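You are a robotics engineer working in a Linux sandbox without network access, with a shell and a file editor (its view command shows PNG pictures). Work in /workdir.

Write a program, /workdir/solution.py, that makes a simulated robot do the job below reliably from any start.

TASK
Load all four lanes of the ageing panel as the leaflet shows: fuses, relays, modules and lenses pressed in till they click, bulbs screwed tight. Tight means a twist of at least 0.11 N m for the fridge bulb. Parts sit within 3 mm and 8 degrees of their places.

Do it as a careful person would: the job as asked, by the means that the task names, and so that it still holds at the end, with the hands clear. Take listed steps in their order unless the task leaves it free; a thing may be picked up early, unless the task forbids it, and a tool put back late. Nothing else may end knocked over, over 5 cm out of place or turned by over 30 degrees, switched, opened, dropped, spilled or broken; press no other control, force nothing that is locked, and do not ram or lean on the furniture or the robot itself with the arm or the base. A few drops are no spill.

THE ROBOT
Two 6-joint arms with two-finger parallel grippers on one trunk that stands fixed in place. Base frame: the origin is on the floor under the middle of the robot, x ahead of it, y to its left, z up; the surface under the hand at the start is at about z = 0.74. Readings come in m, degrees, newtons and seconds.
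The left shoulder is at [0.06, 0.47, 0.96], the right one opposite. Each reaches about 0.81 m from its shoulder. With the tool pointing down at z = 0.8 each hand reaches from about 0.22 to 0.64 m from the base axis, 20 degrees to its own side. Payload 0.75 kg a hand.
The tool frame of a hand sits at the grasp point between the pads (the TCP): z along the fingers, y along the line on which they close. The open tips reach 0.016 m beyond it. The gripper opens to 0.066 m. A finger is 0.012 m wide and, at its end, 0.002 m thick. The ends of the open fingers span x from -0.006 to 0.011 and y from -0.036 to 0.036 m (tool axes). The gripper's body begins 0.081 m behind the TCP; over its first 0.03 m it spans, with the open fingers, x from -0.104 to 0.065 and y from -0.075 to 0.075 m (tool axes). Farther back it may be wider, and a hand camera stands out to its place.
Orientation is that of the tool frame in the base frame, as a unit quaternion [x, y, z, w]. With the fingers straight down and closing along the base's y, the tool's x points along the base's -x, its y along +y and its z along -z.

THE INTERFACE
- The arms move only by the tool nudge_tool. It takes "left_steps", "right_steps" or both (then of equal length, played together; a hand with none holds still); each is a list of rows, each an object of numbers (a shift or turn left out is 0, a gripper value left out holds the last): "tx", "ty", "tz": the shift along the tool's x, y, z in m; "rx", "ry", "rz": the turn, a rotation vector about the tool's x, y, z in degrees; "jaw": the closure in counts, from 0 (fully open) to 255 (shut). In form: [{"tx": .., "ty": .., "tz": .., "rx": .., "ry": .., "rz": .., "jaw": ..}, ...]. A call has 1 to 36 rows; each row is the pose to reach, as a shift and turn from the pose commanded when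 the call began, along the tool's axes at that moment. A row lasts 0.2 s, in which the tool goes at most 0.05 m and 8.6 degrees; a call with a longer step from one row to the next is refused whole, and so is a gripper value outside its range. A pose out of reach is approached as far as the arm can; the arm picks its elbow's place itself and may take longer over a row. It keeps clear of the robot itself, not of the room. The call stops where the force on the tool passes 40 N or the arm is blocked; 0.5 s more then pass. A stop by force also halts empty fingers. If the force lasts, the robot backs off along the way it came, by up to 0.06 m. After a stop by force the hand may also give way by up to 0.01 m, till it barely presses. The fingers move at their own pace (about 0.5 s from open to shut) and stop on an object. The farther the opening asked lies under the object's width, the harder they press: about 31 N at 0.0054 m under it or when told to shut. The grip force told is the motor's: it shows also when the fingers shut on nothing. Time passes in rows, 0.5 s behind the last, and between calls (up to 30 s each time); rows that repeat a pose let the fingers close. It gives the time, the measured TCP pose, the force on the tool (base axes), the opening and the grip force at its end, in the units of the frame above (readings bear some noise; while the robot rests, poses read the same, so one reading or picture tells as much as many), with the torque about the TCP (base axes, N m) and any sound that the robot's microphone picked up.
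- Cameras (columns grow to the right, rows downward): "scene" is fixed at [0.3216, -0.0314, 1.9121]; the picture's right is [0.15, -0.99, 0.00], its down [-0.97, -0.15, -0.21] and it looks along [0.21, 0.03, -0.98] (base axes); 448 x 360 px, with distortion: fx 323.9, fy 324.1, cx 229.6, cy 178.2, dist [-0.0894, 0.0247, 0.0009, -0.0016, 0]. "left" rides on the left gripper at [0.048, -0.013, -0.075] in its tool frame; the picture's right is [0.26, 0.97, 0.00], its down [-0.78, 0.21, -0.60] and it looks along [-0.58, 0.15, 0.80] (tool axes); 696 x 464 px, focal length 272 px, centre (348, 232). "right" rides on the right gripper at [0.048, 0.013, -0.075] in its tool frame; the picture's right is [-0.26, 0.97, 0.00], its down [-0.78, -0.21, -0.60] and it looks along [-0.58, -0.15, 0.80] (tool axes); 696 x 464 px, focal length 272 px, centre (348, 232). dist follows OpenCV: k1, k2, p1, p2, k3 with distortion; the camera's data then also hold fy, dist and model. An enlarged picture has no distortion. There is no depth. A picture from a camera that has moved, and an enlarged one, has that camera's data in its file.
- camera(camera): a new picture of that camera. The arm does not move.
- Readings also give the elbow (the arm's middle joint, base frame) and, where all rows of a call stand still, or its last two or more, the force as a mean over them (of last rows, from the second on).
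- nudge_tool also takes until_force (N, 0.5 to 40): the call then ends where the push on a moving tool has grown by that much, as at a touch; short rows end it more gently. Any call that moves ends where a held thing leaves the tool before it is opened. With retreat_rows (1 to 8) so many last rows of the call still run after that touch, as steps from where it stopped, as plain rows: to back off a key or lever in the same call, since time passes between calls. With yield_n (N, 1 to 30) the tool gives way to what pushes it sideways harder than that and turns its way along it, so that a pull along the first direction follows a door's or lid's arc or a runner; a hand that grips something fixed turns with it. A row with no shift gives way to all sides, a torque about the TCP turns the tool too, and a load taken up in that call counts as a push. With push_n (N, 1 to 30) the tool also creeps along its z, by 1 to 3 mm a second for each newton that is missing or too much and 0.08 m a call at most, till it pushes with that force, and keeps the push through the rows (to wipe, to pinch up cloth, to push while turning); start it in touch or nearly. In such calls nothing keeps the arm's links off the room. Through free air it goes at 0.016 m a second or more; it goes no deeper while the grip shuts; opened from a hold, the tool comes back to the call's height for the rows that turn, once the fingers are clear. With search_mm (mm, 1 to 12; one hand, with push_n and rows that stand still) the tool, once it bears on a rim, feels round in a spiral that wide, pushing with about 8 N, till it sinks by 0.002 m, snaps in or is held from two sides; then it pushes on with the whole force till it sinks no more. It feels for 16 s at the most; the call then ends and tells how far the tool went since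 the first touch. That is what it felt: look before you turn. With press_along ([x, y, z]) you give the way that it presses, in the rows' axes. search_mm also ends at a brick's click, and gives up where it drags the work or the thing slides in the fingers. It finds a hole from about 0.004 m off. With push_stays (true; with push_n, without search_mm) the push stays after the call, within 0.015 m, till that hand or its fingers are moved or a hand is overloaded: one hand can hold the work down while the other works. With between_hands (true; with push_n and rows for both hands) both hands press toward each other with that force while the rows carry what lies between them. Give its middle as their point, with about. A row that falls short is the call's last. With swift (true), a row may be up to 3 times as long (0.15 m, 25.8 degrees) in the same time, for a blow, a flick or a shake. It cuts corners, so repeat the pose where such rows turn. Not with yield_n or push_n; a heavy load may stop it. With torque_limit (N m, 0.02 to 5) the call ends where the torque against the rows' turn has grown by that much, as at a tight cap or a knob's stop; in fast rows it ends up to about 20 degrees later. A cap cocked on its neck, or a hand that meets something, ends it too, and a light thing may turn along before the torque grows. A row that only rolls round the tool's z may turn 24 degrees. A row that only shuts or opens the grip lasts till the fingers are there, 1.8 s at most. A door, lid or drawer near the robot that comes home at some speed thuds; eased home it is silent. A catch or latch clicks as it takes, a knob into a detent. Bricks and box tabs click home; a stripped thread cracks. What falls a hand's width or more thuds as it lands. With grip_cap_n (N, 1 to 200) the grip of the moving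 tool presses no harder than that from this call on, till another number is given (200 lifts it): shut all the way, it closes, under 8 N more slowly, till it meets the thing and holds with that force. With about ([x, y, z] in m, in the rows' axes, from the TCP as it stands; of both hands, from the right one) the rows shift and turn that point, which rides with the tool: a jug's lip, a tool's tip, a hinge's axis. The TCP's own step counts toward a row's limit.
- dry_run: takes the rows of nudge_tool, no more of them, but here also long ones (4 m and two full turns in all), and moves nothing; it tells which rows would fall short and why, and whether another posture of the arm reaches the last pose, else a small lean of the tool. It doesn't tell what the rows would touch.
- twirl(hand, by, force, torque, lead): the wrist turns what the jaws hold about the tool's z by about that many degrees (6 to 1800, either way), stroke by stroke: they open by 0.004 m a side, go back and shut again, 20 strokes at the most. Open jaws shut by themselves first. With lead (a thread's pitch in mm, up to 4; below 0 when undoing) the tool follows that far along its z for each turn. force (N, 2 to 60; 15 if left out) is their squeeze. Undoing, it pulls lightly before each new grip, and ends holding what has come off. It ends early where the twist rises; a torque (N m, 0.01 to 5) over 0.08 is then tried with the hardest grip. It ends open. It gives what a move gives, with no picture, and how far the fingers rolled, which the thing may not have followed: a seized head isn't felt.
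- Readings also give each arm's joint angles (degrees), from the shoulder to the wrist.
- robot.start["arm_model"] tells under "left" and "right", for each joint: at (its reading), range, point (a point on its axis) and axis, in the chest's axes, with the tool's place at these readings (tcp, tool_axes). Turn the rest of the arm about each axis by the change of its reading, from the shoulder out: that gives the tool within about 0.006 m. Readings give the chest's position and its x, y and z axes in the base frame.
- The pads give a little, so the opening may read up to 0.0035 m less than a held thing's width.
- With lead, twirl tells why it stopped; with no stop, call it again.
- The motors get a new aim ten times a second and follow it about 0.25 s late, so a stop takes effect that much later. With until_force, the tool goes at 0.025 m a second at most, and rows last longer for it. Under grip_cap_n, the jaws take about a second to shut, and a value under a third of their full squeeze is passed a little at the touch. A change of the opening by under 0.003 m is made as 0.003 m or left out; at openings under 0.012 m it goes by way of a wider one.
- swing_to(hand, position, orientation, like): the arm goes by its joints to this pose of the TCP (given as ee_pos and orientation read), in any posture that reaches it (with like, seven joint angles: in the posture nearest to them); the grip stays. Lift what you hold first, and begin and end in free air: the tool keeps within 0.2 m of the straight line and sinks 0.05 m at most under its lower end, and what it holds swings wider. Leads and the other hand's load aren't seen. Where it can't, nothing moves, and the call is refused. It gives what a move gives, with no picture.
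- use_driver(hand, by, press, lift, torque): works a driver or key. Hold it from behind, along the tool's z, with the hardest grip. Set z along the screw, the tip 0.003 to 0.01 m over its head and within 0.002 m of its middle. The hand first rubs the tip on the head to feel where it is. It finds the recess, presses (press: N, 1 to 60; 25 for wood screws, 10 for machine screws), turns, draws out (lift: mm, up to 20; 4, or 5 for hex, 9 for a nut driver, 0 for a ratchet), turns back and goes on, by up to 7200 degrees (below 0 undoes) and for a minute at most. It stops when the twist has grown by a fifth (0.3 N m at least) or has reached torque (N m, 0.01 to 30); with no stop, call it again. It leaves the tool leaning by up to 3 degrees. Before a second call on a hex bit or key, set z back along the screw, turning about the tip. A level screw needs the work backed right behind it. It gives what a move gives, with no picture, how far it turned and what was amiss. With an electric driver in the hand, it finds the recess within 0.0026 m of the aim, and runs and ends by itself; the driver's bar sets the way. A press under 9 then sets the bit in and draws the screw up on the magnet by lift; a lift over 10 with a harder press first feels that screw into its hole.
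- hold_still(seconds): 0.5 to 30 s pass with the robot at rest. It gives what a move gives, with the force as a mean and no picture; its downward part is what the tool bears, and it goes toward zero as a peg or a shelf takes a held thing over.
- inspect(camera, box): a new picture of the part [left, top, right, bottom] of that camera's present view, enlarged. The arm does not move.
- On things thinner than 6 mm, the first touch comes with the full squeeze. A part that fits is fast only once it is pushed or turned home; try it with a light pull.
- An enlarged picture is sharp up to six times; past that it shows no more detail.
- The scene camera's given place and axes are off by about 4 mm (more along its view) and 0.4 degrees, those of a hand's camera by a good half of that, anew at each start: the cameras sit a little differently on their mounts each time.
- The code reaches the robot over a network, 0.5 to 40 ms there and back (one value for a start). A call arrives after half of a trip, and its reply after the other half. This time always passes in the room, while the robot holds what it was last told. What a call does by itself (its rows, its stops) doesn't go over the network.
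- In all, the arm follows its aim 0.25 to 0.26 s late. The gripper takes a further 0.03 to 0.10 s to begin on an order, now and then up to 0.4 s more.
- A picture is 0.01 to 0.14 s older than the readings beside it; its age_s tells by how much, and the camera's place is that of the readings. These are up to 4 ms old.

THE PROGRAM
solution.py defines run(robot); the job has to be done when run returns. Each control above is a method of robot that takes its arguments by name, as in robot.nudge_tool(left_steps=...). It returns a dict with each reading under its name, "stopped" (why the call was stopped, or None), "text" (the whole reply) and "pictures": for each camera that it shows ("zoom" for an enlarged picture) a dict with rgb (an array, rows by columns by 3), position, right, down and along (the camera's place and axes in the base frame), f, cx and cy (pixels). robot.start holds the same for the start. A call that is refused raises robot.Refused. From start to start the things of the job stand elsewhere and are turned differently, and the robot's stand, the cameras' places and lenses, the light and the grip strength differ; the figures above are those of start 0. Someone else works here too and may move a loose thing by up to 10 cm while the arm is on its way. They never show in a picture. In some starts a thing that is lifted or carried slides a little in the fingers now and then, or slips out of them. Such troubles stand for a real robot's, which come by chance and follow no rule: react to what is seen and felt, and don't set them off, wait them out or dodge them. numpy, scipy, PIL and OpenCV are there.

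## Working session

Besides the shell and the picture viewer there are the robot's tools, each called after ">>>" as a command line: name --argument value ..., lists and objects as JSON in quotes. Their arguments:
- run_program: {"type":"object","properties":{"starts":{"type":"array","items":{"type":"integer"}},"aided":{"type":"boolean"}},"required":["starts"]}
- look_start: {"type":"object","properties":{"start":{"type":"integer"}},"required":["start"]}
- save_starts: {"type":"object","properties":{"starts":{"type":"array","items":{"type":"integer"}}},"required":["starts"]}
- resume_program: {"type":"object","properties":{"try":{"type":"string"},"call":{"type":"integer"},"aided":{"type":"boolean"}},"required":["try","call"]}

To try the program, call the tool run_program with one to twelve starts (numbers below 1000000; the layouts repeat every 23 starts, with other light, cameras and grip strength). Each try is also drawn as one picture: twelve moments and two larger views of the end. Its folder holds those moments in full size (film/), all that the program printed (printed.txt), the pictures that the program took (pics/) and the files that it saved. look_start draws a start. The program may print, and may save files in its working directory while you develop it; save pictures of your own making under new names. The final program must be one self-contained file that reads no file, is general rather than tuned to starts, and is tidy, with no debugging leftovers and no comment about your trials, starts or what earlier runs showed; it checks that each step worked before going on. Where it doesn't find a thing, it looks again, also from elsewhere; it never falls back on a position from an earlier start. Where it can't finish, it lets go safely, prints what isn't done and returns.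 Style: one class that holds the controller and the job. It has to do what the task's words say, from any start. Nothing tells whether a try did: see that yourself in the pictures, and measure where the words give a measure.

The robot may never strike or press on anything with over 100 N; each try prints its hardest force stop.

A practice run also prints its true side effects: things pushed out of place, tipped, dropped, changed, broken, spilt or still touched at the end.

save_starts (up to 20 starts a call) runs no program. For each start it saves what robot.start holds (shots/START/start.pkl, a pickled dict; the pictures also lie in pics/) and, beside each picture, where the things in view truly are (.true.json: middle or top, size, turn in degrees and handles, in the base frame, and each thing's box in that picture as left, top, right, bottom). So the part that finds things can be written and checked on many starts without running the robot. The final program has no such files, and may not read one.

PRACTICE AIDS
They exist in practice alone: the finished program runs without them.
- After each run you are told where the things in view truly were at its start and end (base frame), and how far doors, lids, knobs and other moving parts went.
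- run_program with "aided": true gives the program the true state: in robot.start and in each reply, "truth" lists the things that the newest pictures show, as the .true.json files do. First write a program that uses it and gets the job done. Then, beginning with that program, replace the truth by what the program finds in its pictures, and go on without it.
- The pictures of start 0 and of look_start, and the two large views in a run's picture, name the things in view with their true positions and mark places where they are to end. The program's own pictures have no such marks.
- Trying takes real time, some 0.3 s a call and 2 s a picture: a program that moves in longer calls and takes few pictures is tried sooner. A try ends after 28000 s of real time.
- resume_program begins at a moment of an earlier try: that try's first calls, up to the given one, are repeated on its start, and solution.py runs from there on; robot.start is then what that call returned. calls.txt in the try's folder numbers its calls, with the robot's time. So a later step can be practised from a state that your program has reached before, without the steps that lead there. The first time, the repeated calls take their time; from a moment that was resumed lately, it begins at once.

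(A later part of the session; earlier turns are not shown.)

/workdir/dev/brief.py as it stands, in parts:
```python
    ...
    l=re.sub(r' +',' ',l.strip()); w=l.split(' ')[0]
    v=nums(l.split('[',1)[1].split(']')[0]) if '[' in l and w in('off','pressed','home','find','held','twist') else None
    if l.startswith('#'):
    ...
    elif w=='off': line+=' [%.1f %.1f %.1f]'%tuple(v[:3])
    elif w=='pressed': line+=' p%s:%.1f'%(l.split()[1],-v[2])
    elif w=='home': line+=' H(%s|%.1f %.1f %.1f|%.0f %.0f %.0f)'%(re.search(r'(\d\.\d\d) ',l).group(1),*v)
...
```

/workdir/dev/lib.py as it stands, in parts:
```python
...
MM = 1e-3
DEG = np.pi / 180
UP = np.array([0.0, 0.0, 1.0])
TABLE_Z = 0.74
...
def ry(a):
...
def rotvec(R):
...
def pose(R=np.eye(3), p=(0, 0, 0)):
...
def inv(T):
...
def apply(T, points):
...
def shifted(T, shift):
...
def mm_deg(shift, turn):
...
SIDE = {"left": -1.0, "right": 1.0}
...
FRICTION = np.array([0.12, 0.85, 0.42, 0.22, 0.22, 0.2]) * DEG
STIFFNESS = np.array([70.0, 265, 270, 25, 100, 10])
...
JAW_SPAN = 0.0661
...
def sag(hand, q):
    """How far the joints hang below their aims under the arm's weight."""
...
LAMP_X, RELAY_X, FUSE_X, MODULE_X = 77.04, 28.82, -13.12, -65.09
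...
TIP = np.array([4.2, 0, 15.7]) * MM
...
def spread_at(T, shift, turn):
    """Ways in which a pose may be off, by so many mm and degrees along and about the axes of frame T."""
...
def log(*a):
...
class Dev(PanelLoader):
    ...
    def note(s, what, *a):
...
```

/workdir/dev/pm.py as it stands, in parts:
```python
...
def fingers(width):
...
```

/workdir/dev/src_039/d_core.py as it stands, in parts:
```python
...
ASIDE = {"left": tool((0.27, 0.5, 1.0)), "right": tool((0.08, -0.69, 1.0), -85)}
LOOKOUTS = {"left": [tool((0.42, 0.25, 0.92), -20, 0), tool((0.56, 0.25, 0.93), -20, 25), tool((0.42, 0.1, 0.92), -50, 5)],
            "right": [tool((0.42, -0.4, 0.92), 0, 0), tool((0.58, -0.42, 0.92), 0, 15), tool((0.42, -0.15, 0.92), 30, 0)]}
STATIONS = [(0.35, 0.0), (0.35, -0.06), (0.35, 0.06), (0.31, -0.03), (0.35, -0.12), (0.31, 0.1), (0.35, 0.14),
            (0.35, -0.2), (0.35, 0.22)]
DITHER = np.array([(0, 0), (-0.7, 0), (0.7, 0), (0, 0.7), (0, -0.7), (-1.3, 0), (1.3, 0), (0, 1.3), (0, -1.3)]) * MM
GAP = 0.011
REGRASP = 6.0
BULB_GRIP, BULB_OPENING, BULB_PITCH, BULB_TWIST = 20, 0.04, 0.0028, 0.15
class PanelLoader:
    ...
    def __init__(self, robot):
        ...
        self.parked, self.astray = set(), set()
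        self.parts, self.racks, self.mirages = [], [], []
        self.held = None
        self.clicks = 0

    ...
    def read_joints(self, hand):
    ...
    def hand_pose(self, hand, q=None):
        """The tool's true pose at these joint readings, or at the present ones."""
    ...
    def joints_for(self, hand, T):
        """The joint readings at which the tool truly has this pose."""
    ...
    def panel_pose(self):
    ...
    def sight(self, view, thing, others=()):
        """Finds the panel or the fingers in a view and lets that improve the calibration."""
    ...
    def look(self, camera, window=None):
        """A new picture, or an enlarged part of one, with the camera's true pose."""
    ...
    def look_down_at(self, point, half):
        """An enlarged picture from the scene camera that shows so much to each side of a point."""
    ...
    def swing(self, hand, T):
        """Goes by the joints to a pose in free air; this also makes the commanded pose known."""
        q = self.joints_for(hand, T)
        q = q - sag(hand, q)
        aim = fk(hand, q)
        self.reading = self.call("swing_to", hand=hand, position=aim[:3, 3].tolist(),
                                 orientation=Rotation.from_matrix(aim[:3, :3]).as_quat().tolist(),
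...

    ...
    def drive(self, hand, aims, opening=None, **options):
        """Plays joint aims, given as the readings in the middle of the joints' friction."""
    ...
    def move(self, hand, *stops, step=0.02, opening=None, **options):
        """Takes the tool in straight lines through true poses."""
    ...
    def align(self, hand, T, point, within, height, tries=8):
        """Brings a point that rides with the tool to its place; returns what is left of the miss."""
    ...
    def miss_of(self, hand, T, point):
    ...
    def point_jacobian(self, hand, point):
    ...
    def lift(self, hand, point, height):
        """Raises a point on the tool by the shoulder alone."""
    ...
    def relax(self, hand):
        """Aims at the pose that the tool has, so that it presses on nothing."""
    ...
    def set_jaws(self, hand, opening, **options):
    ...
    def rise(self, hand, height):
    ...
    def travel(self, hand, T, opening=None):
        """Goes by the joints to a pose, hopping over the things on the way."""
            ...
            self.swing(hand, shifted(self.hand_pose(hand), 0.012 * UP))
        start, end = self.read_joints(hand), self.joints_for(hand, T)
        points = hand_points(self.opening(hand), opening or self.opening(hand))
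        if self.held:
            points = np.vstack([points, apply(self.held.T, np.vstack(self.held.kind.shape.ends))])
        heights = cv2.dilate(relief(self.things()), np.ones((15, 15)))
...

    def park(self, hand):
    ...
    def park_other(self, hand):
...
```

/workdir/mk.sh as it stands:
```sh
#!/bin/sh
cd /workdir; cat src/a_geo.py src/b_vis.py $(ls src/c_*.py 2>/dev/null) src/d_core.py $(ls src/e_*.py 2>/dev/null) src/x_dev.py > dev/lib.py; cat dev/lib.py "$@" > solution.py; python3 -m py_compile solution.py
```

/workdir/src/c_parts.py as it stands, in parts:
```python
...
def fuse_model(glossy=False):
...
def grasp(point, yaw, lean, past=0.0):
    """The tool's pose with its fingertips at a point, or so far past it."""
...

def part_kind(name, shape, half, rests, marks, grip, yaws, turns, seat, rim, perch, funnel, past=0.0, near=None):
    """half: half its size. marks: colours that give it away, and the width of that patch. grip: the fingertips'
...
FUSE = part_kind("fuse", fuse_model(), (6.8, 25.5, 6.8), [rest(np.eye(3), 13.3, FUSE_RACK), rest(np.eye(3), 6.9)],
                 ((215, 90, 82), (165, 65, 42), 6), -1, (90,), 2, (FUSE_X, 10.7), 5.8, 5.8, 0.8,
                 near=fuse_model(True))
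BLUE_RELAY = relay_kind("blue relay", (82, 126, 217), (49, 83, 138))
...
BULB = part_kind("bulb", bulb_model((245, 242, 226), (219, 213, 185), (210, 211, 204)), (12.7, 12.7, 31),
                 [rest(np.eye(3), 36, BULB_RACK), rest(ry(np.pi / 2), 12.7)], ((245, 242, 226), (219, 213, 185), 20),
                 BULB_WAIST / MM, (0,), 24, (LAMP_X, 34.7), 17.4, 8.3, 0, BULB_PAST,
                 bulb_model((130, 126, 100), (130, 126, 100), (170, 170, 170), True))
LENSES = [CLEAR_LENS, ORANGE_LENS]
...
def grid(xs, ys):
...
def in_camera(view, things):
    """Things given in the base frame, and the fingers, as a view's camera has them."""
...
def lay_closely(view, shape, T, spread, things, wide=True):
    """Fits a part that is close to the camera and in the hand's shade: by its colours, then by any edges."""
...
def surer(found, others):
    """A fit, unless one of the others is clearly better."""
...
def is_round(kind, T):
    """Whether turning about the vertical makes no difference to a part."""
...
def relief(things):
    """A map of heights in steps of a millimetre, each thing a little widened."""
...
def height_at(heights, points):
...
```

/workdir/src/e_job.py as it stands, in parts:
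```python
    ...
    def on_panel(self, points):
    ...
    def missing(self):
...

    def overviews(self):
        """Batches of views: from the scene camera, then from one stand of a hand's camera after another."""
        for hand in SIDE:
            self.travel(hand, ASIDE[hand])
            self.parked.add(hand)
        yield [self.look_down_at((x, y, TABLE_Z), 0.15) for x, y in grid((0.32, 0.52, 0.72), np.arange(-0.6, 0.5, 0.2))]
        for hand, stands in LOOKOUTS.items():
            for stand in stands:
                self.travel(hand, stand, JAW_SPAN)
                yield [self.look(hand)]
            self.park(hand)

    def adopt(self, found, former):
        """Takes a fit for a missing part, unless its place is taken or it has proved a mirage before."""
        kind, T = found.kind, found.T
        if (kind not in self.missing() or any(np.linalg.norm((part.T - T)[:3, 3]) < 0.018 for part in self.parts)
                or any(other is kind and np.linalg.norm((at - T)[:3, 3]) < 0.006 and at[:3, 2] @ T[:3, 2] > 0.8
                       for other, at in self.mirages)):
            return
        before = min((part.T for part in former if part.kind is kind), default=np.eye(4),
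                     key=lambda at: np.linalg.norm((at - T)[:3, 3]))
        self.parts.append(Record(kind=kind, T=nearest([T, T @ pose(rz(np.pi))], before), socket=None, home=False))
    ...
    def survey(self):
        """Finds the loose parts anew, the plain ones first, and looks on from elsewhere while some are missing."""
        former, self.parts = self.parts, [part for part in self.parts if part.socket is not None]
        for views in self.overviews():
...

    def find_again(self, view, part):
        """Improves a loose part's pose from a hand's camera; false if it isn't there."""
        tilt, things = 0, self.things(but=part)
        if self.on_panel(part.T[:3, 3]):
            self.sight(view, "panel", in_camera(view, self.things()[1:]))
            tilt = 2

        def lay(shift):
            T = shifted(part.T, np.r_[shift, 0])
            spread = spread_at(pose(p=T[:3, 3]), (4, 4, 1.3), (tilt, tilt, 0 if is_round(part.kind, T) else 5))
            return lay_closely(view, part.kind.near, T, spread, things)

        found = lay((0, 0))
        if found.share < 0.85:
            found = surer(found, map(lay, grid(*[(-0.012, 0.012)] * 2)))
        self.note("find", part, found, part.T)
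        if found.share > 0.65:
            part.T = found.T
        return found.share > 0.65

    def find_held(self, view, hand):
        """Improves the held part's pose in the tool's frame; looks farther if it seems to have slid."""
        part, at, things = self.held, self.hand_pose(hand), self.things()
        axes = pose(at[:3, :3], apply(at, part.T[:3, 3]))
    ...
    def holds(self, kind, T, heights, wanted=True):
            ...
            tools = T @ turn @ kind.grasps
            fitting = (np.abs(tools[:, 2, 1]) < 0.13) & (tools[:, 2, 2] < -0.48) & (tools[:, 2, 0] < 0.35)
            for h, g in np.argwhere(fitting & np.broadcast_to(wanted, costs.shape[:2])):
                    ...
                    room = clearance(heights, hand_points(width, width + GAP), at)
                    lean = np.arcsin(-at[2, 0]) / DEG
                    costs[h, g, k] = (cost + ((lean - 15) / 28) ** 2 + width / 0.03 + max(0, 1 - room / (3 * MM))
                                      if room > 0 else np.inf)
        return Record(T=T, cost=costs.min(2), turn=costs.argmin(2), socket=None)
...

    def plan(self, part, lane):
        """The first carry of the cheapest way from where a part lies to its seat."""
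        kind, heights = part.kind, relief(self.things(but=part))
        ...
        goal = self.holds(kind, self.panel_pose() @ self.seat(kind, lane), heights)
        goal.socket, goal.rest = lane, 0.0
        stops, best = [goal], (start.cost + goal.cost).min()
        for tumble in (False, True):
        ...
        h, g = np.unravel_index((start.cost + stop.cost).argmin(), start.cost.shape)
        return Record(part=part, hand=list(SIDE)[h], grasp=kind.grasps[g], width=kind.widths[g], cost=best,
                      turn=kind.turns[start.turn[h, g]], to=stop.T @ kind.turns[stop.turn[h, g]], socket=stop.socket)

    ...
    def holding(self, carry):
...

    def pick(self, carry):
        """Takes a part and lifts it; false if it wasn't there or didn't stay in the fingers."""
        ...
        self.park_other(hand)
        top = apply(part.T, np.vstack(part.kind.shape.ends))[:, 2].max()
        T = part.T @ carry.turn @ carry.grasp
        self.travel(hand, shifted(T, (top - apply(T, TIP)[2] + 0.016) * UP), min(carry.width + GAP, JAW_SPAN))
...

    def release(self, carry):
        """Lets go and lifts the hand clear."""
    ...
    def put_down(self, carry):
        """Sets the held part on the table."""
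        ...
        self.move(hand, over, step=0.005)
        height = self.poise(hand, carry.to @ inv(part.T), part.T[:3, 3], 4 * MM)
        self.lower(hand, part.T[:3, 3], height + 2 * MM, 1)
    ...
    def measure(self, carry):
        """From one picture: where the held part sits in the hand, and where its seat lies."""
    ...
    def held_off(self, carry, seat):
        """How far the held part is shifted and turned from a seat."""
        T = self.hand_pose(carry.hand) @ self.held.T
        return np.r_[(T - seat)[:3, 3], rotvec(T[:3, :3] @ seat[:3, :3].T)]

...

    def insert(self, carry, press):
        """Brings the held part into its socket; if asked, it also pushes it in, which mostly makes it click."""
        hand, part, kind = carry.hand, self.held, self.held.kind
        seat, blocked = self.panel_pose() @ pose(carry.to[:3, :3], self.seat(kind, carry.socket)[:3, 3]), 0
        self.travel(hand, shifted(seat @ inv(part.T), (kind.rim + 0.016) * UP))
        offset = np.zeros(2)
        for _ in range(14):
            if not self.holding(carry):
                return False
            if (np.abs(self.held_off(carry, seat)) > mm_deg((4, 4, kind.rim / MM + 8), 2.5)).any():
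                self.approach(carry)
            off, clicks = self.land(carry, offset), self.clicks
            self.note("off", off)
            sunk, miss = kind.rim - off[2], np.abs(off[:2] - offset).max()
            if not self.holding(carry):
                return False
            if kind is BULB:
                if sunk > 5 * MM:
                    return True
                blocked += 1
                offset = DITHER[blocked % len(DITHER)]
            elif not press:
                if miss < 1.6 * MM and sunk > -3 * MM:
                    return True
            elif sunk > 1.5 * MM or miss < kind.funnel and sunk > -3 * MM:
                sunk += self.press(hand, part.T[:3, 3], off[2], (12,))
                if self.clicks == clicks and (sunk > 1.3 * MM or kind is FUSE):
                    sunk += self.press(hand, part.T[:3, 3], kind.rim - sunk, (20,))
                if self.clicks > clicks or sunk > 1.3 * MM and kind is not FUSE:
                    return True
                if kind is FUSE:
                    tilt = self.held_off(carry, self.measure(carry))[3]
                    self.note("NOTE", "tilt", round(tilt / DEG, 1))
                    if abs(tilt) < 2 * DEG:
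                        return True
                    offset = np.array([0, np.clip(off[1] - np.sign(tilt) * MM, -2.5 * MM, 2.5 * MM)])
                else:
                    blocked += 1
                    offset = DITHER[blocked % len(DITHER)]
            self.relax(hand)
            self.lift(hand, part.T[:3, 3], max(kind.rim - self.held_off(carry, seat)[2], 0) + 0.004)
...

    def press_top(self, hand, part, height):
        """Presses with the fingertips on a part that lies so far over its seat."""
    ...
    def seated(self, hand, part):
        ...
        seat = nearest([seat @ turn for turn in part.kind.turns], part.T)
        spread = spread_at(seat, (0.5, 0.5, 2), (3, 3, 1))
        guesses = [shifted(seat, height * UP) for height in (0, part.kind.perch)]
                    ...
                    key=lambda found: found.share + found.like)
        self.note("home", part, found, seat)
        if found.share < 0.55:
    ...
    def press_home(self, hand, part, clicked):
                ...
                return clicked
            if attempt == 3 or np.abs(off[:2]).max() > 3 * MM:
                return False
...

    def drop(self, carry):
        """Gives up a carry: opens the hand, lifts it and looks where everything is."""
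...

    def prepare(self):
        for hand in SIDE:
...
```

```bash
cd /workdir; for s in 6 7 8 9 10 11 12 13 14 15 16 19; do echo "--- $s"; python3 dev/brief.py 39:$s 0 999 420 | awk '/^==/{p=($0~/fuse/); h=$0; next} p{print substr(h,length(h)) $0}' | awk '{split($0,a,">"); if (substr(a[2],1,1)==substr($0,1,1)) print}' | sed 's/f([^)]*)//; s/ c[0-9.]* / /; s/NOTE //g'; done
```

```text
--- 6
3  #70 r 89/40>3 90/40:  [0.1 0.2 5.9] SNAP p12:5.5 H(0.92|0.1 -0.5 0.7|-0 1 0)
2  #113 r 90/41>2 90/40:  [-0.1 1.1 6.0] [-0.1 0.4 6.6] SNAP p12:6.7 H(0.94|-0.0 -0.2 0.1|-0 -1 0)
1  #166 r 90/40>1 90/40:  [-0.2 -0.9 6.4] [-0.2 1.0 6.5] [-0.2 1.1 6.5] [-0.1 0.9 6.3] [-0.2 0.9 6.5] [-0.2 0.2 6.4] SNAP p12:6.5 H(0.93|-0.0 -0.3 -0.1|0 -1 0)
0  #217 l 11/35>0 -90/35:  [0.0 0.4 6.2] p12:4.2 p20:0.6 tilt 5.4 [1.0 -0.8 8.8] [-0.0 0.6 6.2] [0.0 -1.2 6.5] SNAP p12:7.2 H(0.87|0.1 -0.5 -0.3|-1 0 -0)
--- 7
3  #81 r 90/35>3 90/35:  [0.1 -0.3 5.9] p12:2.7 p20:3.2 tilt -5.4 h(0.94|0,1,-1|-9,0,1) h(0.93|-0,0,-1|-5,-0,1) [0.6 1.4 6.8] p12:3.1 p20:3.3 tilt -5.4 h(0.86|-0,-0,-1|-7,-0,0) [0.0 3.8 6.8] h(0.91|2,2,-5|-10,-1,-3) [1.9 3.3 1.4] p12:1.5 p20:0.7 tilt -9.5 [-0.2 2.3 4.2] p12:2.5 p20:0.3 tilt -4.7 [-0.0 1.6 5.9] [0.1 3.0 5.7] p12:2.4 p20:0.4 h(0.89|-0,0,-3|-8,-1,1) tilt -9.5 h(0
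3  #256 r 91/15>3 91/10:  h(0.75|-0,0,-3|37,1,-1) h(0.90|0,1,-3|13,0,0) [-1.0 2.0 6.5] [-0.8 -0.5 7.2] p12:7.8 p20:4.7 h(0.97|-1,1,8|-13,-1,-1) tilt -6.4 h(0.97|0,-0,0|-5,-0,-0) h(0.93|0,-0,-0|-7,-0,0) [-3.5 11.2 9.2] [-0.1 1.2 6.5] p12:1.9 p20:3.1 h(1.00|0,-0,1|5,0,0) tilt 4.9 h(0.95|-0,0,-0|10,0,1) h(0.93|0,0,-1|6,0,-0) [-0.3 0.5 9.0] [-0.3 0.1 7.0] p12:5.0 p20:0.7 tilt 0.8 H(0.98|-0.
2  #383 r 91/40>2 91/40:  [-0.1 -0.7 6.5] SNAP p12:6.8 H(0.91|-0.0 -0.6 -0.0|0 -1 0)
1  #427 r 91/40>1 91/40:  [-0.2 -1.2 6.7] [-0.2 -0.8 6.5] p12:4.7 p20:1.8 tilt -5.1 [-0.3 -0.1 6.4] SNAP p12:6.1 H(0.95|-0.1 -0.3 0.4|-1 -1 0)
0  #469 l 9/35>0 -89/35:  [0.1 -0.3 6.1] SNAP p12:7.1 H(0.95|0.1 0.2 -0.2|-1 1 -0)
--- 8
3  #67 r 90/40>3 90/40:  [0.2 1.1 5.5] [0.1 -0.3 5.7] p12:4.1 p20:0.5 tilt -5.4 [0.1 0.5 5.6] p12:2.9 p20:1.5 tilt -4.8 [0.1 1.6 5.7] p12:3.2 p20:0.7 tilt -2.1 [0.0 2.6 5.9] p12:4.3 p20:0.5 tilt -1.1 H(0.87|0.0 0.6 1.7|-2 1 0) SNAP p12:2.1 H(0.92|-0.0 0.1 0.4|-0 1 0)
2  #161 r 90/41>2 90/40:  [-0.1 0.9 6.1] [-0.1 0.1 6.1] SNAP p12:6.0 H(0.94|0.0 -0.3 0.2|0 -1 0)
1  #208 r 90/40>1 90/40:  [-0.2 0.2 6.3] SNAP p12:6.3 H(0.96|-0.1 -0.0 0.5|-0 -1 0)
0  #227 l -2/30>0 -90/30:  [0.1 -0.5 5.9] SNAP p12:6.0 H(0.88|0.1 -1.0 0.0|-1 -1 -0)
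--- 9
3  #70 r 89/35>3 90/35:  [0.0 -0.1 6.0] SNAP p12:6.6 H(0.88|0.0 -0.7 0.1|0 -1 0)
2  #111 r 90/35>2 90/35:  [-0.1 -0.3 6.0] SNAP p12:6.1 H(0.88|-0.1 -0.7 0.1|0 -2 0)
1  #152 r 89/40>1 90/40:  [-0.2 -0.1 6.4] SNAP p12:5.5 H(0.91|-0.2 -0.9 0.7|0 1 0)
0  #177 l 0/30>0 -90/30:  [0.0 -0.2 5.9] SNAP p12:6.3 H(0.92|0.0 0.5 0.0|-0 -0 0)
--- 10
3  #79 r 90/35>3 90/35:  [0.1 0.9 5.8] [0.2 0.6 5.7] SNAP p12:6.6 H(0.95|0.1 -0.6 -0.0|0 -0 0)
2  #124 r 90/40>2 90/40:  [-0.1 1.1 6.4] [-0.1 0.4 6.2] SNAP p12:6.6 H(0.92|-0.0 -0.2 0.1|-0 -0 0)
1  #172 r 90/40>1 90/40:  [-0.1 -0.2 6.5] SNAP p12:6.0 H(0.94|0.0 -0.4 0.6|-0 -2 0)
0  #194 l 0/35>0 -90/35:  [0.1 0.0 6.6] p12:3.6 p20:2.0 tilt 5.2 [0.1 -0.6 6.2] SNAP p12:6.6 H(0.91|0.1 0.0 -0.2|-0 -1 -0)
--- 11
3  #73 r 90/40>3 90/40:  [0.1 -0.2 6.1] p12:1.8 p20:2.6 tilt -5.4 [0.2 0.4 5.8] p12:1.7 p20:1.9 tilt -5.2 [0.2 0.9 6.0] p12:2.1 p20:0.8 tilt -2.6 [0.2 1.8 6.1] p12:3.2 p20:0.2 tilt -2.0 [0.1 2.6 6.4] p12:4.4 p20:0.2 tilt -1.5 H(0.85|0.1 1.0 1.9|-2 1 -0) SNAP p12:2.7 H(0.94|0.0 0.3 0.2|-0 -1 0)
2  #181 r 90/40>2 90/40:  [-0.2 0.5 6.4] SNAP p12:6.2 H(0.93|-0.1 -0.1 0.3|-0 -1 0)
1  #222 r 90/40>1 90/40:  [-0.2 -0.1 6.5] SNAP p12:6.2 H(0.87|-0.1 -0.3 0.2|-0 -0 0)
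0  #242 l -3/30>0 -90/30:  [1.2 -0.3 7.4] [0.0 -0.7 6.2] SNAP p12:6.9 H(0.90|0.0 -0.7 0.2|-1 2 -0)
--- 12
3  #79 r 89/35>3 90/35:  [0.1 -0.1 5.6] SNAP p12:6.5 H(0.90|0.0 -0.7 0.1|0 -0 0)
2  #118 r 89/40>2 90/40:  [-0.1 1.1 6.2] [-0.1 1.0 6.2] [-0.1 -0.1 6.0] p12:4.8 SNAP p20:0.6 H(0.95|0.0 -0.2 0.8|-1 -2 0)
1  #180 r 89/40>1 90/40:  [-0.1 0.7 6.3] SNAP p12:6.5 H(0.89|-0.1 -0.3 0.2|0 -0 0)
0  #202 l 1/35>0 -90/35:  [-0.1 -0.4 6.5] SNAP p12:6.9 H(0.92|0.1 -0.1 -0.3|-1 -1 -0)
--- 13
3  #69 r 90/40>3 90/40:  [0.1 -0.6 5.9] p12:2.8 p20:1.9 tilt -5.3 h(0.88|-0,1,-2|-13,-0,0) h(0.89|0,1,-4|-11,-1,-1) [0.7 2.1 3.1] p12:3.5 p20:0.6 tilt -13.0 [0.1 1.9 4.7] p12:4.2 p20:0.4 tilt -7.1 [0.2 1.1 5.3] [0.1 0.9 5.6] [0.1 2.3 5.5] p12:1.8 p20:0.5 h(0.93|-0,-2,-2|-6,-1,-0) tilt -8.5 h(1.00|0,-3,0|2,0,-0) [-0.2 3.2 6.2] p12:2.6 p20:0.6 tilt -2.4 [-0.7 2.9 5.8] p12:1.6 p2
3  #318 r 90/35>3 90/35:  [0.1 0.2 5.4] SNAP p12:6.1 H(0.96|0.1 -0.4 -0.1|0 2 0)
2  #362 r 90/39>2 90/40:  [-0.1 0.5 6.3] SNAP p12:6.5 H(0.92|-0.1 -0.5 0.6|-0 1 0)
1  #409 r 90/41>1 90/40:  [-0.2 0.8 6.5] p12:5.2 p20:0.9 h(0.94|0,1,1|7,0,-1) tilt 5.8 [-0.1 -0.4 6.2] SNAP p12:6.5 H(0.94|-0.1 -0.9 0.3|0 2 0)
--- 14
3  #67 r 90/40>3 90/40:  [0.1 1.1 5.7] [0.1 0.9 5.7] [0.1 -0.2 5.5] p12:3.5 p20:0.8 tilt -1.2 H(0.94|0.1 0.2 1.4|-2 -1 0) SNAP p12:1.9 H(0.91|0.1 0.2 0.2|0 -0 0)
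2  #128 r 89/40>2 90/40:  [-0.1 0.9 6.3] [-0.1 0.8 6.3] SNAP p12:6.2 H(0.89|-0.0 -0.2 0.3|-0 1 0)
1  #175 r 90/41>1 90/40:  [-0.1 -0.3 6.3] p12:4.6 SNAP p20:0.6 H(0.96|-0.1 -0.4 0.9|-1 -2 0)
0  #198 l -4/35>0 -90/35:  [-0.0 -0.1 6.3] SNAP p12:6.2 H(0.92|0.1 0.2 -0.1|-1 -1 -0)
--- 15
3  #81 r 89/35>3 89/35:  [0.1 0.5 5.6] SNAP p12:6.2 H(0.90|0.0 -0.5 0.2|0 0 0)
2  #120 r 89/35>2 89/35:  [-0.0 -0.7 6.5] p12:3.2 SNAP p20:4.6 H(0.91|0.0 -0.3 -0.2|1 2 0)
1  #156 r 89/35>1 89/35:  [-0.1 0.3 6.5] SNAP p12:5.8 H(0.88|-0.1 -0.5 0.2|0 -1 0)
0  #176 l -1/35>0 -91/35:  [-0.0 0.3 6.3] SNAP p12:6.6 H(0.93|0.1 0.3 -0.1|-0 -0 -0)
--- 16
3  #65 r 89/35>3 90/35:  [0.1 -0.1 5.4] SNAP p12:6.3 H(0.88|0.1 -0.3 -0.3|0 -0 0)
2  #107 r 90/35>2 90/35:  [-0.1 0.8 6.3] p12:5.0 p20:1.4 h(0.94|0,1,1|8,1,-1) tilt 6.0 h(0.91|-0,-0,0|4,-0,1) [-0.1 -0.7 6.8] SNAP p12:6.8 H(0.92|0.1 -0.3 -0.3|1 1 0)
1  #161 r 89/36>1 90/35:  [-0.2 -0.3 6.6] SNAP p12:6.1 H(0.95|0.0 -0.6 0.0|0 0 0)
0  #183 l 7/35>0 -90/35:  [-0.0 -0.1 6.5] SNAP p12:7.2 H(0.96|0.1 -0.5 -0.1|-0 -1 -0)
--- 19
3  #64 r 90/35>3 90/35:  [0.2 0.4 5.6] SNAP p12:6.3 H(0.93|0.1 -0.4 -0.2|0 -0 0)
2  #107 r 90/41>2 90/40:  [-0.2 -0.4 6.4] SNAP p12:6.4 H(0.93|0.0 -0.3 -0.1|0 0 0)
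1  #147 r 89/40>1 90/40:  [-0.2 0.5 6.2] SNAP p12:6.3 H(0.92|-0.0 -0.2 0.2|-0 2 0)
0  #168 l -1/35>0 -90/35:  [-0.0 0.5 6.4] SNAP p12:6.6 H(0.91|0.1 0.3 -0.1|-1 -1 -0)
```

```bash
cd /workdir; python3 - <<'E'
s=open('src/e_job.py').read()
def cut(a,b,new):
    global s
    i=s.index(a); j=s.index(b,i); s=s[:i]+new+s[j:]
def rep(a,b):
    global s
    assert s.count(a)==1,(a,s.count(a)); s=s.replace(a,b)

cut('    def overviews(','    def adopt(','''    def overviews(self):
        """Batches of views, each time from other places: of the scene camera, then of one hand's after another."""
        shift = np.r_[35 * DITHER[self.surveys % len(DITHER)], 0]
        self.surveys += 1
        yield [self.look_down_at(np.r_[p, TABLE_Z] + shift, 0.15) for p in TILES]
        for hand, stands in LOOKOUTS.items():
            for stand in stands:
                self.travel(hand, shifted(stand, shift), JAW_SPAN)
                yield [self.look(hand)]
            self.park(hand)

''')
cut('    def adopt(','        before = min(','''    def adopt(self, found, former):
        """Takes a fit for a missing part, unless its place is taken or it has twice proved a mirage."""
        kind, T = found.kind, found.T
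        failures = sum(other is kind and np.linalg.norm((at - T)[:3, 3]) < 0.008 and at[:3, 2] @ T[:3, 2] > 0.8
                       for other, at in self.mirages)
        taken = any(np.linalg.norm((part.T - T)[:3, 3]) < 0.018 for part in self.parts)
        if taken or failures > 1 or kind not in self.missing():
            return
''')
rep('''        former, self.parts = self.parts,''','''        for hand in SIDE:
            self.travel(hand, ASIDE[hand])
            self.parked.add(hand)
        former, self.parts = self.parts,''')
cut('    def find_again(','    def find_held(','''    def find_again(self, view, part):
        """Improves a loose part's pose from a hand's camera; false if it isn't there."""
        things, raised = self.things(but=part), self.on_panel(part.T[:3, 3])
        if raised:
            self.sight(view, "panel", in_camera(view, self.things()[1:]))

        def lay(shift, tilt=2 * raised):
            T = shifted(part.T, np.r_[shift, 0])
            turn = 0 if is_round(part.kind, T) else 5
            spread = spread_at(pose(p=T[:3, 3]), (4, 4, 1.3 + 0.25 * tilt), (tilt, tilt, turn))
            return lay_closely(view, part.kind.near, T, spread, things)

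        found = lay((0, 0))
        if found.share < 0.85:
            found = surer(found, map(lay, grid(*[(-0.012, 0.012)] * 2)))
        if found.share < (0.85 if raised else 0.72):
            found = surer(found, [lay((0, 0), tilt) for tilt in (7, 14)])
        self.note("find", part, found, part.T)
        if found.share > 0.65:
            part.T = found.T
        return found.share > 0.65

''')
rep("fitting = (np.abs(tools[:, 2, 1]) < 0.13) & (tools[:, 2, 2] < -0.48) & (tools[:, 2, 0] < 0.35)",
    "fitting = (np.abs(tools[:, 2, 1]) < 0.55) & (tools[:, 2, 2] < -0.48) & (tools[:, 2, 0] < 0.6)")
rep("""                    lean = np.arcsin(-at[2, 0]) / DEG
                    costs[h, g, k] = (cost + ((lean - 15) / 28) ** 2 + width / 0.03 + max(0, 1 - room / (3 * MM))
                                      if room > 0 else np.inf)""","""                    lean, roll = np.arcsin(-at[2, :2]) / DEG
                    cost += ((lean - 15) / 28) ** 2 + (roll / 12) ** 2 + width / 0.03 + max(0, 1 - room / (3 * MM))
                    costs[h, g, k] = cost if room > 0 else np.inf""")
rep('''    def plan(self, part, lane):
        """The first carry of the cheapest way from where a part lies to its seat."""''','''    def plan(self, part, lane, shunned):
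        """The first carry of the cheapest way from where a part lies to its seat; shunned grasps cost more."""''')
rep("""        goal.socket, goal.rest = lane, 0.0
""","""        start.cost, goal.socket, goal.rest = start.cost + shunned, lane, 0.0
""")
rep("""        return Record(part=part, hand=list(SIDE)[h], grasp=kind.grasps[g], width=kind.widths[g], cost=best,
""","""        return Record(part=part, hand=list(SIDE)[h], grasp=kind.grasps[g], width=kind.widths[g], choice=(h, g), cost=best,
""")
cut('    def pick(','    def release(','''    def hover(self, carry):
        """Brings the open hand over a part and looks at it; false if it isn't there."""
        hand, part = carry.hand, carry.part
        self.park_other(hand)
        T = part.T @ carry.turn @ carry.grasp
        height = top_of(part.kind.shape, part.T) - apply(T, TIP)[2] + 0.016
        self.travel(hand, backed_off(T, height), min(carry.width + GAP, JAW_SPAN))
        return self.find_again(self.look(hand), part)

    def pick(self, carry):
        """Takes the part under the hand and lifts it; false if it can't or it doesn't stay in the fingers."""
        hand, part = carry.hand, carry.part
        T = part.T @ carry.turn @ carry.grasp
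        over = backed_off(T, (self.hand_pose(hand) - T)[2, 3])
        if (np.abs(self.miss_of(hand, over, TIP)) > mm_deg((3, 3, 20), 8)).any():
            self.move(hand, over, step=0.006)
            self.align(hand, over, TIP, 2.5 * MM, 5 * MM, tries=3)
        self.move(hand, over, backed_off(T, 2 * MM), step=0.006)
        if self.miss_of(hand, T, TIP)[2] < -8 * MM or self.align(hand, T, TIP, 1.2 * MM, 0.8 * MM)[2] < -3 * MM:
            return False
        self.set_jaws(hand, 0, grip_cap_n=BULB_GRIP if part.kind is BULB else 200)
        if not self.holding(carry):
            return False
        carry.origin = Record(to=part.T @ carry.turn, socket=part.socket)
        lying = inv(self.hand_pose(hand)) @ part.T @ carry.turn
        pitch = rotvec(lying[:3, :3] @ carry.grasp[:3, :3])[1]
        part.T = pose(ry(pitch) @ carry.grasp[:3, :3].T, lying[:3, 3] * [1, 0, 1])
        self.held, part.socket = part, None
        self.find_held(self.look(hand), hand)
        self.rise(hand, 0.028 if part.kind is BULB else 0.015)
        return self.holding(carry)

''')
rep("""        top = apply(part.T, np.vstack(part.kind.shape.ends))[:, 2].max()
        self.rise(hand, top - apply(self.hand_pose(hand), TIP)[2] + 0.015)""","""        self.rise(hand, top_of(part.kind.shape, part.T) - apply(self.hand_pose(hand), TIP)[2] + 0.015)""")
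rep("part.T[:3, 3], 4 * MM)","part.T[:3, 3], 2.5 * MM)")
rep('''        """How far the held part is shifted and turned from a seat."""
        T = self.hand_pose(carry.hand) @ self.held.T
        return np.r_[(T - seat)[:3, 3], rotvec(T[:3, :3] @ seat[:3, :3].T)]''','''        """How far the held part's foot is shifted and turned from its place in a seat."""
        T, foot = self.hand_pose(carry.hand) @ self.held.T, -self.held.kind.half[2] * UP
        return np.r_[apply(T, foot) - apply(seat, foot), rotvec(T[:3, :3] @ seat[:3, :3].T)]''')
cut('    def insert(','    def press_top(','''    def insert(self, carry, press):
        """Brings the held part into its socket; if asked, it also pushes it in, which mostly makes it click."""
        hand, part, kind = carry.hand, self.held, self.held.kind
        seat, blocked = self.panel_pose() @ pose(carry.to[:3, :3], self.seat(kind, carry.socket)[:3, 3]), 0
        self.travel(hand, shifted(seat @ inv(part.T), (kind.rim + 0.016) * UP))
        offset = np.array([0, FUSE_BIAS[carry.socket] * (kind is FUSE)])
        for _ in range(14):
            pitched = np.linalg.norm(rotvec(part.T[:3, :3] @ carry.grasp[:3, :3])) > 14 * DEG
            if not self.holding(carry) or blocked and pitched:
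                return False
            if (np.abs(self.held_off(carry, seat)) > mm_deg((4, 4, kind.rim / MM + 8), 2.5)).any():
                self.approach(carry)
            off = self.land(carry, offset)
            self.note("off", off)
            sunk, miss = kind.rim - off[2], np.abs(off[:2] - offset).max()
            if not self.holding(carry):
                return False
            if kind is BULB:
                if sunk > 5 * MM:
                    return True
                blocked += 1
                offset = DITHER[blocked % len(DITHER)]
            elif not press:
                if miss < 1.6 * MM and sunk > -3 * MM:
                    return True
            elif sunk > 1.5 * MM or miss < kind.funnel and sunk > -3 * MM:
                tipped = self.push_in(carry, off)
                if tipped is None:
                    return True
                blocked += 1
                offset = DITHER[blocked % len(DITHER)]
                if np.linalg.norm(tipped) > 2 * DEG:
                    offset = np.clip(off[:2] + 1.3 * MM * tipped / np.linalg.norm(tipped), -2.5 * MM, 2.5 * MM)
            self.relax(hand)
            self.lift(hand, part.T[:3, 3], max(kind.rim - self.held_off(carry, seat)[2], 0) + 0.004)
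        return False

    def push_in(self, carry, landed):
        """Presses the held part on from where it has landed. If it is caught on a rim it tips toward the opening,
        and that tilt is returned; a fuse with one end on its stop is shoved off it."""
        hand, part, clicks = carry.hand, self.held, self.clicks
        off, shoves = landed, 0
        for force in (12, 20, 20, 20):
            on_stop = part.kind is FUSE and off is not landed and abs(off[3]) > 2.8 * DEG
            shoves += on_stop
            aside = (0, -np.sign(off[3]) * 5 * shoves * on_stop)
            self.press(hand, part.T[:3, 3], max(off[2], 0), (14 if on_stop else force,), aside)
            if self.clicks > clicks:
                return None
            off = self.held_off(carry, self.measure(carry))
            self.note("after", off)
            tilt = np.linalg.norm(off[3:5])
            if part.kind is not FUSE and (part.kind.rim - off[2] < 1.3 * MM or tilt > 8 * DEG):
                break
            if force > 12 and not on_stop and (part.kind is not FUSE or abs(off[3]) < 2.8 * DEG):
                return None
        return np.cross(off[3:] - landed[3:], UP)[:2]

    def press(self, hand, point, depth, forces, aside=(0, 0)):
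        """Pushes a point on the tool down, force by force, and with so much force aside, till a click is heard."""
        q, J = self.read_joints(hand), self.point_jacobian(hand, point)
        down = np.linalg.solve(J.T @ J + 0.01 ** 2 * np.eye(6), -J[2] * depth)
        start, T, clicks = q + FRICTION * np.eye(6)[1], self.hand_pose(hand), self.clicks
        self.drift[hand] *= 0
        for force in forces:
            ramp = np.linspace((0, 0, 8 - force), (*aside, -force), 5)
            aims = [start + down * min(-F[2] / 12, 1) + F @ J[:3] / STIFFNESS for F in ramp]
            stopped = self.drive(hand, aims + aims[-1:])["stopped"]
            self.note("pressed", force, -self.miss_of(hand, T, point), *(["aside", aside[1]] if aside[1] else []))
            if stopped or self.clicks > clicks:
                break

''')
cut('        spread = spread_at(seat, (0.5, 0.5, 2), (3, 3, 1))','        self.note("home"','''
        def lay(height, slack):
            T = shifted(seat, height * UP)
            spread = spread_at(T, (0.5 * slack, 0.5 * slack, 2), (3 * slack, 3 * slack, slack))
            return lay_closely(view, part.kind.near, T, spread, self.things(but=part))

        found = max(lay(0, 1), lay(part.kind.perch, 1), key=lambda found: found.share + found.like)
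        if found.share < 0.8:
            found = surer(found, [lay(part.kind.perch, 3), lay(part.kind.rim, 3)])
''')
rep("if attempt == 3 or np.abs(off[:2]).max() > 3 * MM:","if attempt == 3 or np.abs(off[:2]).max() > 3 * MM or off[2] > part.kind.perch + 3.5 * MM:")
cut('    def drop(','    def prepare(','''    def deliver(self, carry, lane):
        """Takes the held part to where a carry ends and lets it go; false if that doesn't work out."""
        part, clicks = self.held, self.clicks
        if carry.socket is None:
            return self.put_down(carry)
        if not self.insert(carry, carry.socket == lane):
            return False
        self.release(carry)
        part.socket = carry.socket
        if part.socket == lane:
            part.home = self.screw(part) if part.kind is BULB else self.press_home(carry.hand, part, self.clicks > clicks)
            if not part.home:
                self.note("TROUBLE", "lens" if part.kind in LENSES else "home")
        return True

    def attempt(self, step, *arguments):
        """Runs a step; false if it fails, or asks for a pose that the arm can't take."""
        try:
            return step(*arguments)
        except (ValueError, self.robot.Refused) as error:
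            self.note("NOTE", "refused", str(error)[:80])
            return False

    def back_out(self, carry):
        """Frees the hand after a carry has failed. A part that is still in it goes back to where it came from."""
        hand, part = carry.hand, self.held
        if part and self.holding(carry):
            if self.attempt(self.deliver, Record(**vars(carry) | vars(carry.origin)), None):
                return
        if self.held and self.holding(carry):
            corners = apply(self.hand_pose(hand) @ part.T, np.vstack(part.kind.shape.ends))
            self.rise(hand, (height_at(relief(self.things()), corners) - corners[:, 2]).max() + MM)
        if self.held:
            self.release(carry)
        self.set_jaws(hand, min(carry.width + GAP, JAW_SPAN))
        self.rise(hand, 0.04)
        if part:
            self.survey()

    def install(self, kind, lane):
        """Gets one part into its seat. Lenses of one colour look alike, but each clicks in one lane alone:
        one that doesn't is left lying there, to be taken on to the other lane."""
        self.note("=====", kind.name, lane)
        part, shunned = None, np.zeros((len(SIDE), len(kind.grasps)))
        for _ in range(10):
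            loose = [other for other in self.parts if other.kind is kind and not other.home]
            loose.sort(key=lambda other: (other.socket != lane, other is not part, other.socket is None, other.T[1, 3]))
            carry = next(filter(None, (self.plan(other, lane, shunned) for other in loose)), None)
            self.note("plan", carry)
            if carry is None:
                self.survey()
                return False
            part = carry.part
            if not self.attempt(self.hover, carry):
                self.note("TROUBLE", "find")
                self.mirages.append((kind, part.T))
                part.socket = None
                self.survey()
            elif not (self.attempt(self.pick, carry) and self.attempt(self.deliver, carry, lane)):
                self.note("TROUBLE", "carry")
                self.back_out(carry)
            elif part.socket != lane:
                continue
            elif part.home or kind in LENSES:
                return part.home
            shunned[carry.choice] += 2
        return False

''')
open('src/e_job.py','w').write(s)

s=open('src/d_core.py').read()
rep("self.parts, self.racks, self.mirages = [], [], []","self.parts, self.racks, self.mirages = [], [], []\n        self.surveys = 0")
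rep("STATIONS = [","TILES = grid((0.32, 0.52, 0.72), np.arange(-0.6, 0.5, 0.2))\nSTATIONS = [")
rep("GAP = 0.011\n","# Over the outer lanes a fuse's cap mirrors the table, which makes the fuse seem to lie farther in.\nFUSE_BIAS = np.array([-0.5, 0, 0, 0.7]) * MM\nGAP = 0.011\n")
rep("""        start, end = self.read_joints(hand), self.joints_for(hand, T)
""","""        start, end = self.read_joints(hand), self.joints_for(hand, T)
        if end is None:
            raise ValueError("the pose is out of reach")
""")
rep("""        q = self.joints_for(hand, T)
        q = q - sag(hand, q)""","""        q = self.joints_for(hand, T)
        if q is None:
            raise ValueError("the pose is out of reach")
        q = q - sag(hand, q)""")
open('src/d_core.py','w').write(s)

s=open('src/c_parts.py').read()
rep("""6), -1, (90,), 2, (FUSE_X, 10.7), 5.8, 5.8, 0.8,
                 near=fuse_model(True))""","""6), 2, (90,), 2, (FUSE_X, 10.7), 5.8, 5.8, 0.8, 0.004,
                 fuse_model(True))""")
rep('''def part_kind(''','''def backed_off(T, height):
    """A grasp's pose, raised along the plane between the fingers."""
    up = UP - T[2, 1] * T[:3, 1]
    return shifted(T, height * up / up[2])


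def top_of(shape, T):
    return apply(T, np.vstack(shape.ends))[:, 2].max()


def part_kind(''')
open('src/c_parts.py','w').write(s)
s=open('dev/brief.py').read()
rep("w in('off','pressed',","w in('off','after','pressed',")
rep("""    elif w=='pressed': line+=' p%s:%.1f'%(l.split()[1],-v[2])""","""    elif w=='after': line+=' {%.1f %.1f %.1f|%.0f %.0f}'%tuple(v[:5])
    elif w=='pressed': line+=' p%s:%.1f'%(l.split()[1],-v[2])+(' aside%s:%.1f'%(l.split()[-1],v[1]) if 'aside' in l else '')""")
open('dev/brief.py','w').write(s)
E
cat > dev/x2.py <<'E'
def go(d):
    d.prepare(); s=1 if int(d.robot.start['left_ee_pos'][0]*1e4)%2 else -1
    FUSE_BIAS[:]=FUSE_BIAS+np.array([0,-1.7,1.7,-1.9])*MM*s
    log('   NOTE sign',s)
    for lane in (3,2,1,0):
        if lane==0: FUSE_BIAS[0]+=1.7*MM*s
        d.install(FUSE,lane)
E
./mk.sh dev/x2.py
```

```text
(no output)
```

>>> run_program --starts '[7,8,11,13]' --aided true

```text
start 7: the program ran to its end; ended at 444 s after 337 calls; force stops 0; side effects: age fuse3 is still touched; picture: runs/040_start7/film.png
truly, at the start (base frame, m): banded fuse middle [0.546, 0.323, 0.753], turned 8.0 degrees; banded fuse middle [0.554, 0.266, 0.753], turned 8.0 degrees; banded fuse middle [0.562, 0.21, 0.753], turned 8.0 degrees; banded fuse middle [0.571, 0.151, 0.753], turned 8.0 degrees; blue relay middle [0.369, 0.214, 0.758], turned -121.0 degrees; black relay middle [0.438, 0.122, 0.758], turned -108.0 degrees; black relay middle [0.489, 0.147, 0.758], turned -68.0 degrees; blue relay middle [0.431, 0.214, 0.758], turned -117.0 degrees; chip module middle [0.375, -0.268, 0.746], turned -77.0 degrees; chip module middle [0.511, -0.381, 0.746], turned -53.0 degrees; chip module middle [0.413, -0.451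, 0.746], turned -91.0 degrees; chip module middle [0.45, -0.501, 0.746], turned -79.0 degrees; clear lens middle [0.685, -0.328, 0.751], turned -89.0 degrees; orange lens middle [0.713, -0.418, 0.751], turned -110.0 degrees; clear lens middle [0.563, -0.31, 0.751], turned -79.0 degrees; orange lens middle [0.626, -0.538, 0.751], turned -89.0 degrees
truly, at the end (base frame, m): banded fuse middle [0.546, 0.323, 0.753], turned 8.0 degrees; banded fuse middle [0.554, 0.265, 0.753], turned 8.0 degrees; banded fuse middle [0.562, 0.21, 0.753], turned 8.0 degrees; banded fuse middle [0.521, -0.204, 0.778], turned -90.0 degrees; blue relay middle [0.369, 0.214, 0.758], turned -121.0 degrees; black relay middle [0.438, 0.122, 0.758], turned -108.0 degrees; black relay middle [0.489, 0.147, 0.758], turned -68.0 degrees; blue relay middle [0.431, 0.214, 0.758], turned -117.0 degrees; chip module middle [0.375, -0.268, 0.746], turned -77.0 degrees; chip module middle [0.511, -0.381, 0.746], turned -53.0 degrees; chip module middle [0.413, -0.451, 0.746], turned -91.0 degrees; chip module middle [0.45, -0.501, 0.746], turned -79.0 degrees; clear lens middle [0.685, -0.328, 0.751], turned -89.0 degrees; orange lens middle [0.713, -0.418, 0.751], turned -110.0 degrees; clear lens middle [0.563, -0.31, 0.751], turned -79.0 degrees; orange lens middle [0.626, -0.538, 0.751], turned -89.0 degrees
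ABORT carry

start 8: the program ran to its end; ended at 389 s after 259 calls; force stops 1, the hardest at 40 N; side effects: none; picture: runs/040_start8/film.png
truly, at the start (base frame, m): banded fuse middle [0.578, 0.293, 0.753], turned -2.0 degrees; banded fuse middle [0.576, 0.235, 0.753], turned -2.0 degrees; banded fuse middle [0.574, 0.179, 0.753], turned -2.0 degrees; banded fuse middle [0.573, 0.119, 0.753], turned -2.0 degrees; blue relay middle [0.441, 0.292, 0.758], turned -115.0 degrees; black relay middle [0.366, 0.162, 0.758], turned -95.0 degrees; black relay middle [0.434, 0.168, 0.758], turned -72.0 degrees; blue relay middle [0.505, 0.232, 0.758], turned -104.0 degrees; chip module middle [0.52, -0.341, 0.746], turned -82.0 degrees; chip module middle [0.417, -0.359, 0.746], turned -116.0 degrees; chip module middle [0.511, -0.459, 0.746], turned -67.0 degrees; chip module middle [0.427, -0.51, 0.746], turned -92.0 degrees; clear lens middle [0.677, -0.319, 0.751], turned -120.0 degrees; orange lens middle [0.687, -0.435, 0.751], turned -125.0 degrees; clear lens middle [0.596, -0.407, 0.751], turned -113.0 degrees; orange lens middle [0.568, -0.555, 0.751], turned -52.0 degrees
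truly, at the end (base frame, m): banded fuse middle [0.521, 0.006, 0.775], turned -90.0 degrees; banded fuse middle [0.521, -0.065, 0.775], turned -90.0 degrees; banded fuse middle [0.521, -0.135, 0.775], turned -90.0 degrees; banded fuse middle [0.521, -0.206, 0.776], turned -90.0 degrees; black relay middle [0.366, 0.162, 0.758], turned -95.0 degrees; black relay middle [0.434, 0.168, 0.758], turned -72.0 degrees; chip module middle [0.52, -0.341, 0.746], turned -82.0 degrees; chip module middle [0.417, -0.359, 0.746], turned -116.0 degrees; chip module middle [0.511, -0.459, 0.746], turned -67.0 degrees; chip module middle [0.427, -0.51, 0.746], turned -92.0 degrees; clear lens middle [0.677, -0.319, 0.751], turned -120.0 degrees; orange lens middle [0.687, -0.435, 0.751], turned -125.0 degrees; clear lens middle [0.596, -0.407, 0.751], turned -113.0 degrees; orange lens middle [0.568, -0.555, 0.751], turned -52.0 degrees; fridge bulb middle [0.685, 0.281, 0.776], turned -103.0 degrees; fridge bulb middle [0.672, 0.224, 0.776], turned -103.0 degrees

start 11: the program ran to its end; ended at 469 s after 356 calls; force stops 0; side effects: none; picture: runs/040_start11/film.png
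truly, at the start (base frame, m): banded fuse middle [0.554, 0.309, 0.753], turned -4.0 degrees; banded fuse middle [0.55, 0.251, 0.753], turned -4.0 degrees; banded fuse middle [0.546, 0.196, 0.753], turned -4.0 degrees; banded fuse middle [0.542, 0.136, 0.753], turned -4.0 degrees; blue relay middle [0.405, 0.307, 0.758], turned -60.0 degrees; black relay middle [0.396, 0.107, 0.758], turned -120.0 degrees; black relay middle [0.466, 0.102, 0.758], turned -69.0 degrees; blue relay middle [0.383, 0.229, 0.758], turned -94.0 degrees; chip module middle [0.519, -0.334, 0.746], turned -125.0 degrees; chip module middle [0.422, -0.335, 0.746], turned -51.0 degrees; chip module middle [0.448, -0.434, 0.746], turned -56.0 degrees; chip module middle [0.491, -0.531, 0.746], turned -60.0 degrees; clear lens middle [0.657, -0.321, 0.751], turned -110.0 degrees; orange lens middle [0.671, -0.479, 0.751], turned -124.0 degrees; clear lens middle [0.662, -0.395, 0.751], turned -109.0 degrees; orange lens middle [0.584, -0.549, 0.751], turned -80.0 degrees
truly, at the end (base frame, m): banded fuse middle [0.554, 0.31, 0.753], turned -4.0 degrees; banded fuse middle [0.55, 0.252, 0.753], turned -4.0 degrees; banded fuse middle [0.521, 0.005, 0.775], turned -90.0 degrees; banded fuse middle [0.521, -0.206, 0.775], turned -90.0 degrees; blue relay middle [0.405, 0.307, 0.758], turned -60.0 degrees; black relay middle [0.396, 0.107, 0.758], turned -120.0 degrees; black relay middle [0.466, 0.102, 0.758], turned -69.0 degrees; blue relay middle [0.383, 0.229, 0.758], turned -94.0 degrees; chip module middle [0.519, -0.334, 0.746], turned -125.0 degrees; chip module middle [0.422, -0.335, 0.746], turned -51.0 degrees; chip module middle [0.448, -0.434, 0.746], turned -56.0 degrees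; chip module middle [0.491, -0.531, 0.746], turned -60.0 degrees; clear lens middle [0.657, -0.321, 0.751], turned -110.0 degrees; orange lens middle [0.671, -0.479, 0.751], turned -124.0 degrees; clear lens middle [0.662, -0.395, 0.751], turned -109.0 degrees; orange lens middle [0.584, -0.549, 0.751], turned -80.0 degrees

start 13: the program ran to its end; ended at 447 s after 320 calls; force stops 1, the hardest at 40 N; side effects: none; picture: runs/040_start13/film.png
truly, at the start (base frame, m): banded fuse middle [0.575, 0.34, 0.753], turned -5.0 degrees; banded fuse middle [0.57, 0.282, 0.753], turned -5.0 degrees; banded fuse middle [0.565, 0.227, 0.753], turned -5.0 degrees; banded fuse middle [0.56, 0.167, 0.753], turned -5.0 degrees; blue relay middle [0.38, 0.298, 0.758], turned -109.0 degrees; black relay middle [0.395, 0.122, 0.758], turned -110.0 degrees; black relay middle [0.498, 0.109, 0.758], turned -102.0 degrees; blue relay middle [0.373, 0.222, 0.758], turned -90.0 degrees; chip module middle [0.441, -0.303, 0.746], turned -89.0 degrees; chip module middle [0.402, -0.377, 0.746], turned -119.0 degrees; chip module middle [0.495, -0.379, 0.746], turned -122.0 degrees; chip module middle [0.466, -0.529, 0.746], turned -104.0 degrees; clear lens middle [0.575, -0.322, 0.751], turned -115.0 degrees; orange lens middle [0.497, -0.464, 0.751], turned -52.0 degrees; clear lens middle [0.667, -0.308, 0.751], turned -103.0 degrees; orange lens middle [0.683, -0.451, 0.751], turned -60.0 degrees
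truly, at the end (base frame, m): banded fuse middle [0.521, 0.006, 0.775], turned -90.0 degrees; banded fuse middle [0.521, -0.064, 0.775], turned -90.0 degrees; banded fuse middle [0.521, -0.135, 0.775], turned -90.0 degrees; banded fuse middle [0.521, -0.206, 0.776], turned -90.0 degrees; blue relay middle [0.38, 0.298, 0.758], turned -109.0 degrees; black relay middle [0.395, 0.122, 0.758], turned -110.0 degrees; black relay middle [0.498, 0.109, 0.758], turned -102.0 degrees; blue relay middle [0.373, 0.222, 0.758], turned -90.0 degrees; chip module middle [0.441, -0.303, 0.746], turned -89.0 degrees; chip module middle [0.402, -0.377, 0.746], turned -119.0 degrees; chip module middle [0.495, -0.379, 0.746], turned -122.0 degrees; clear lens middle [0.575, -0.322, 0.751], turned -115.0 degrees; orange lens middle [0.497, -0.464, 0.751], turned -52.0 degrees; clear lens middle [0.667, -0.308, 0.751], turned -103.0 degrees; orange lens middle [0.683, -0.451, 0.751], turned -60.0 degrees; fridge bulb middle [0.645, 0.353, 0.776], turned -90.0 degrees
```

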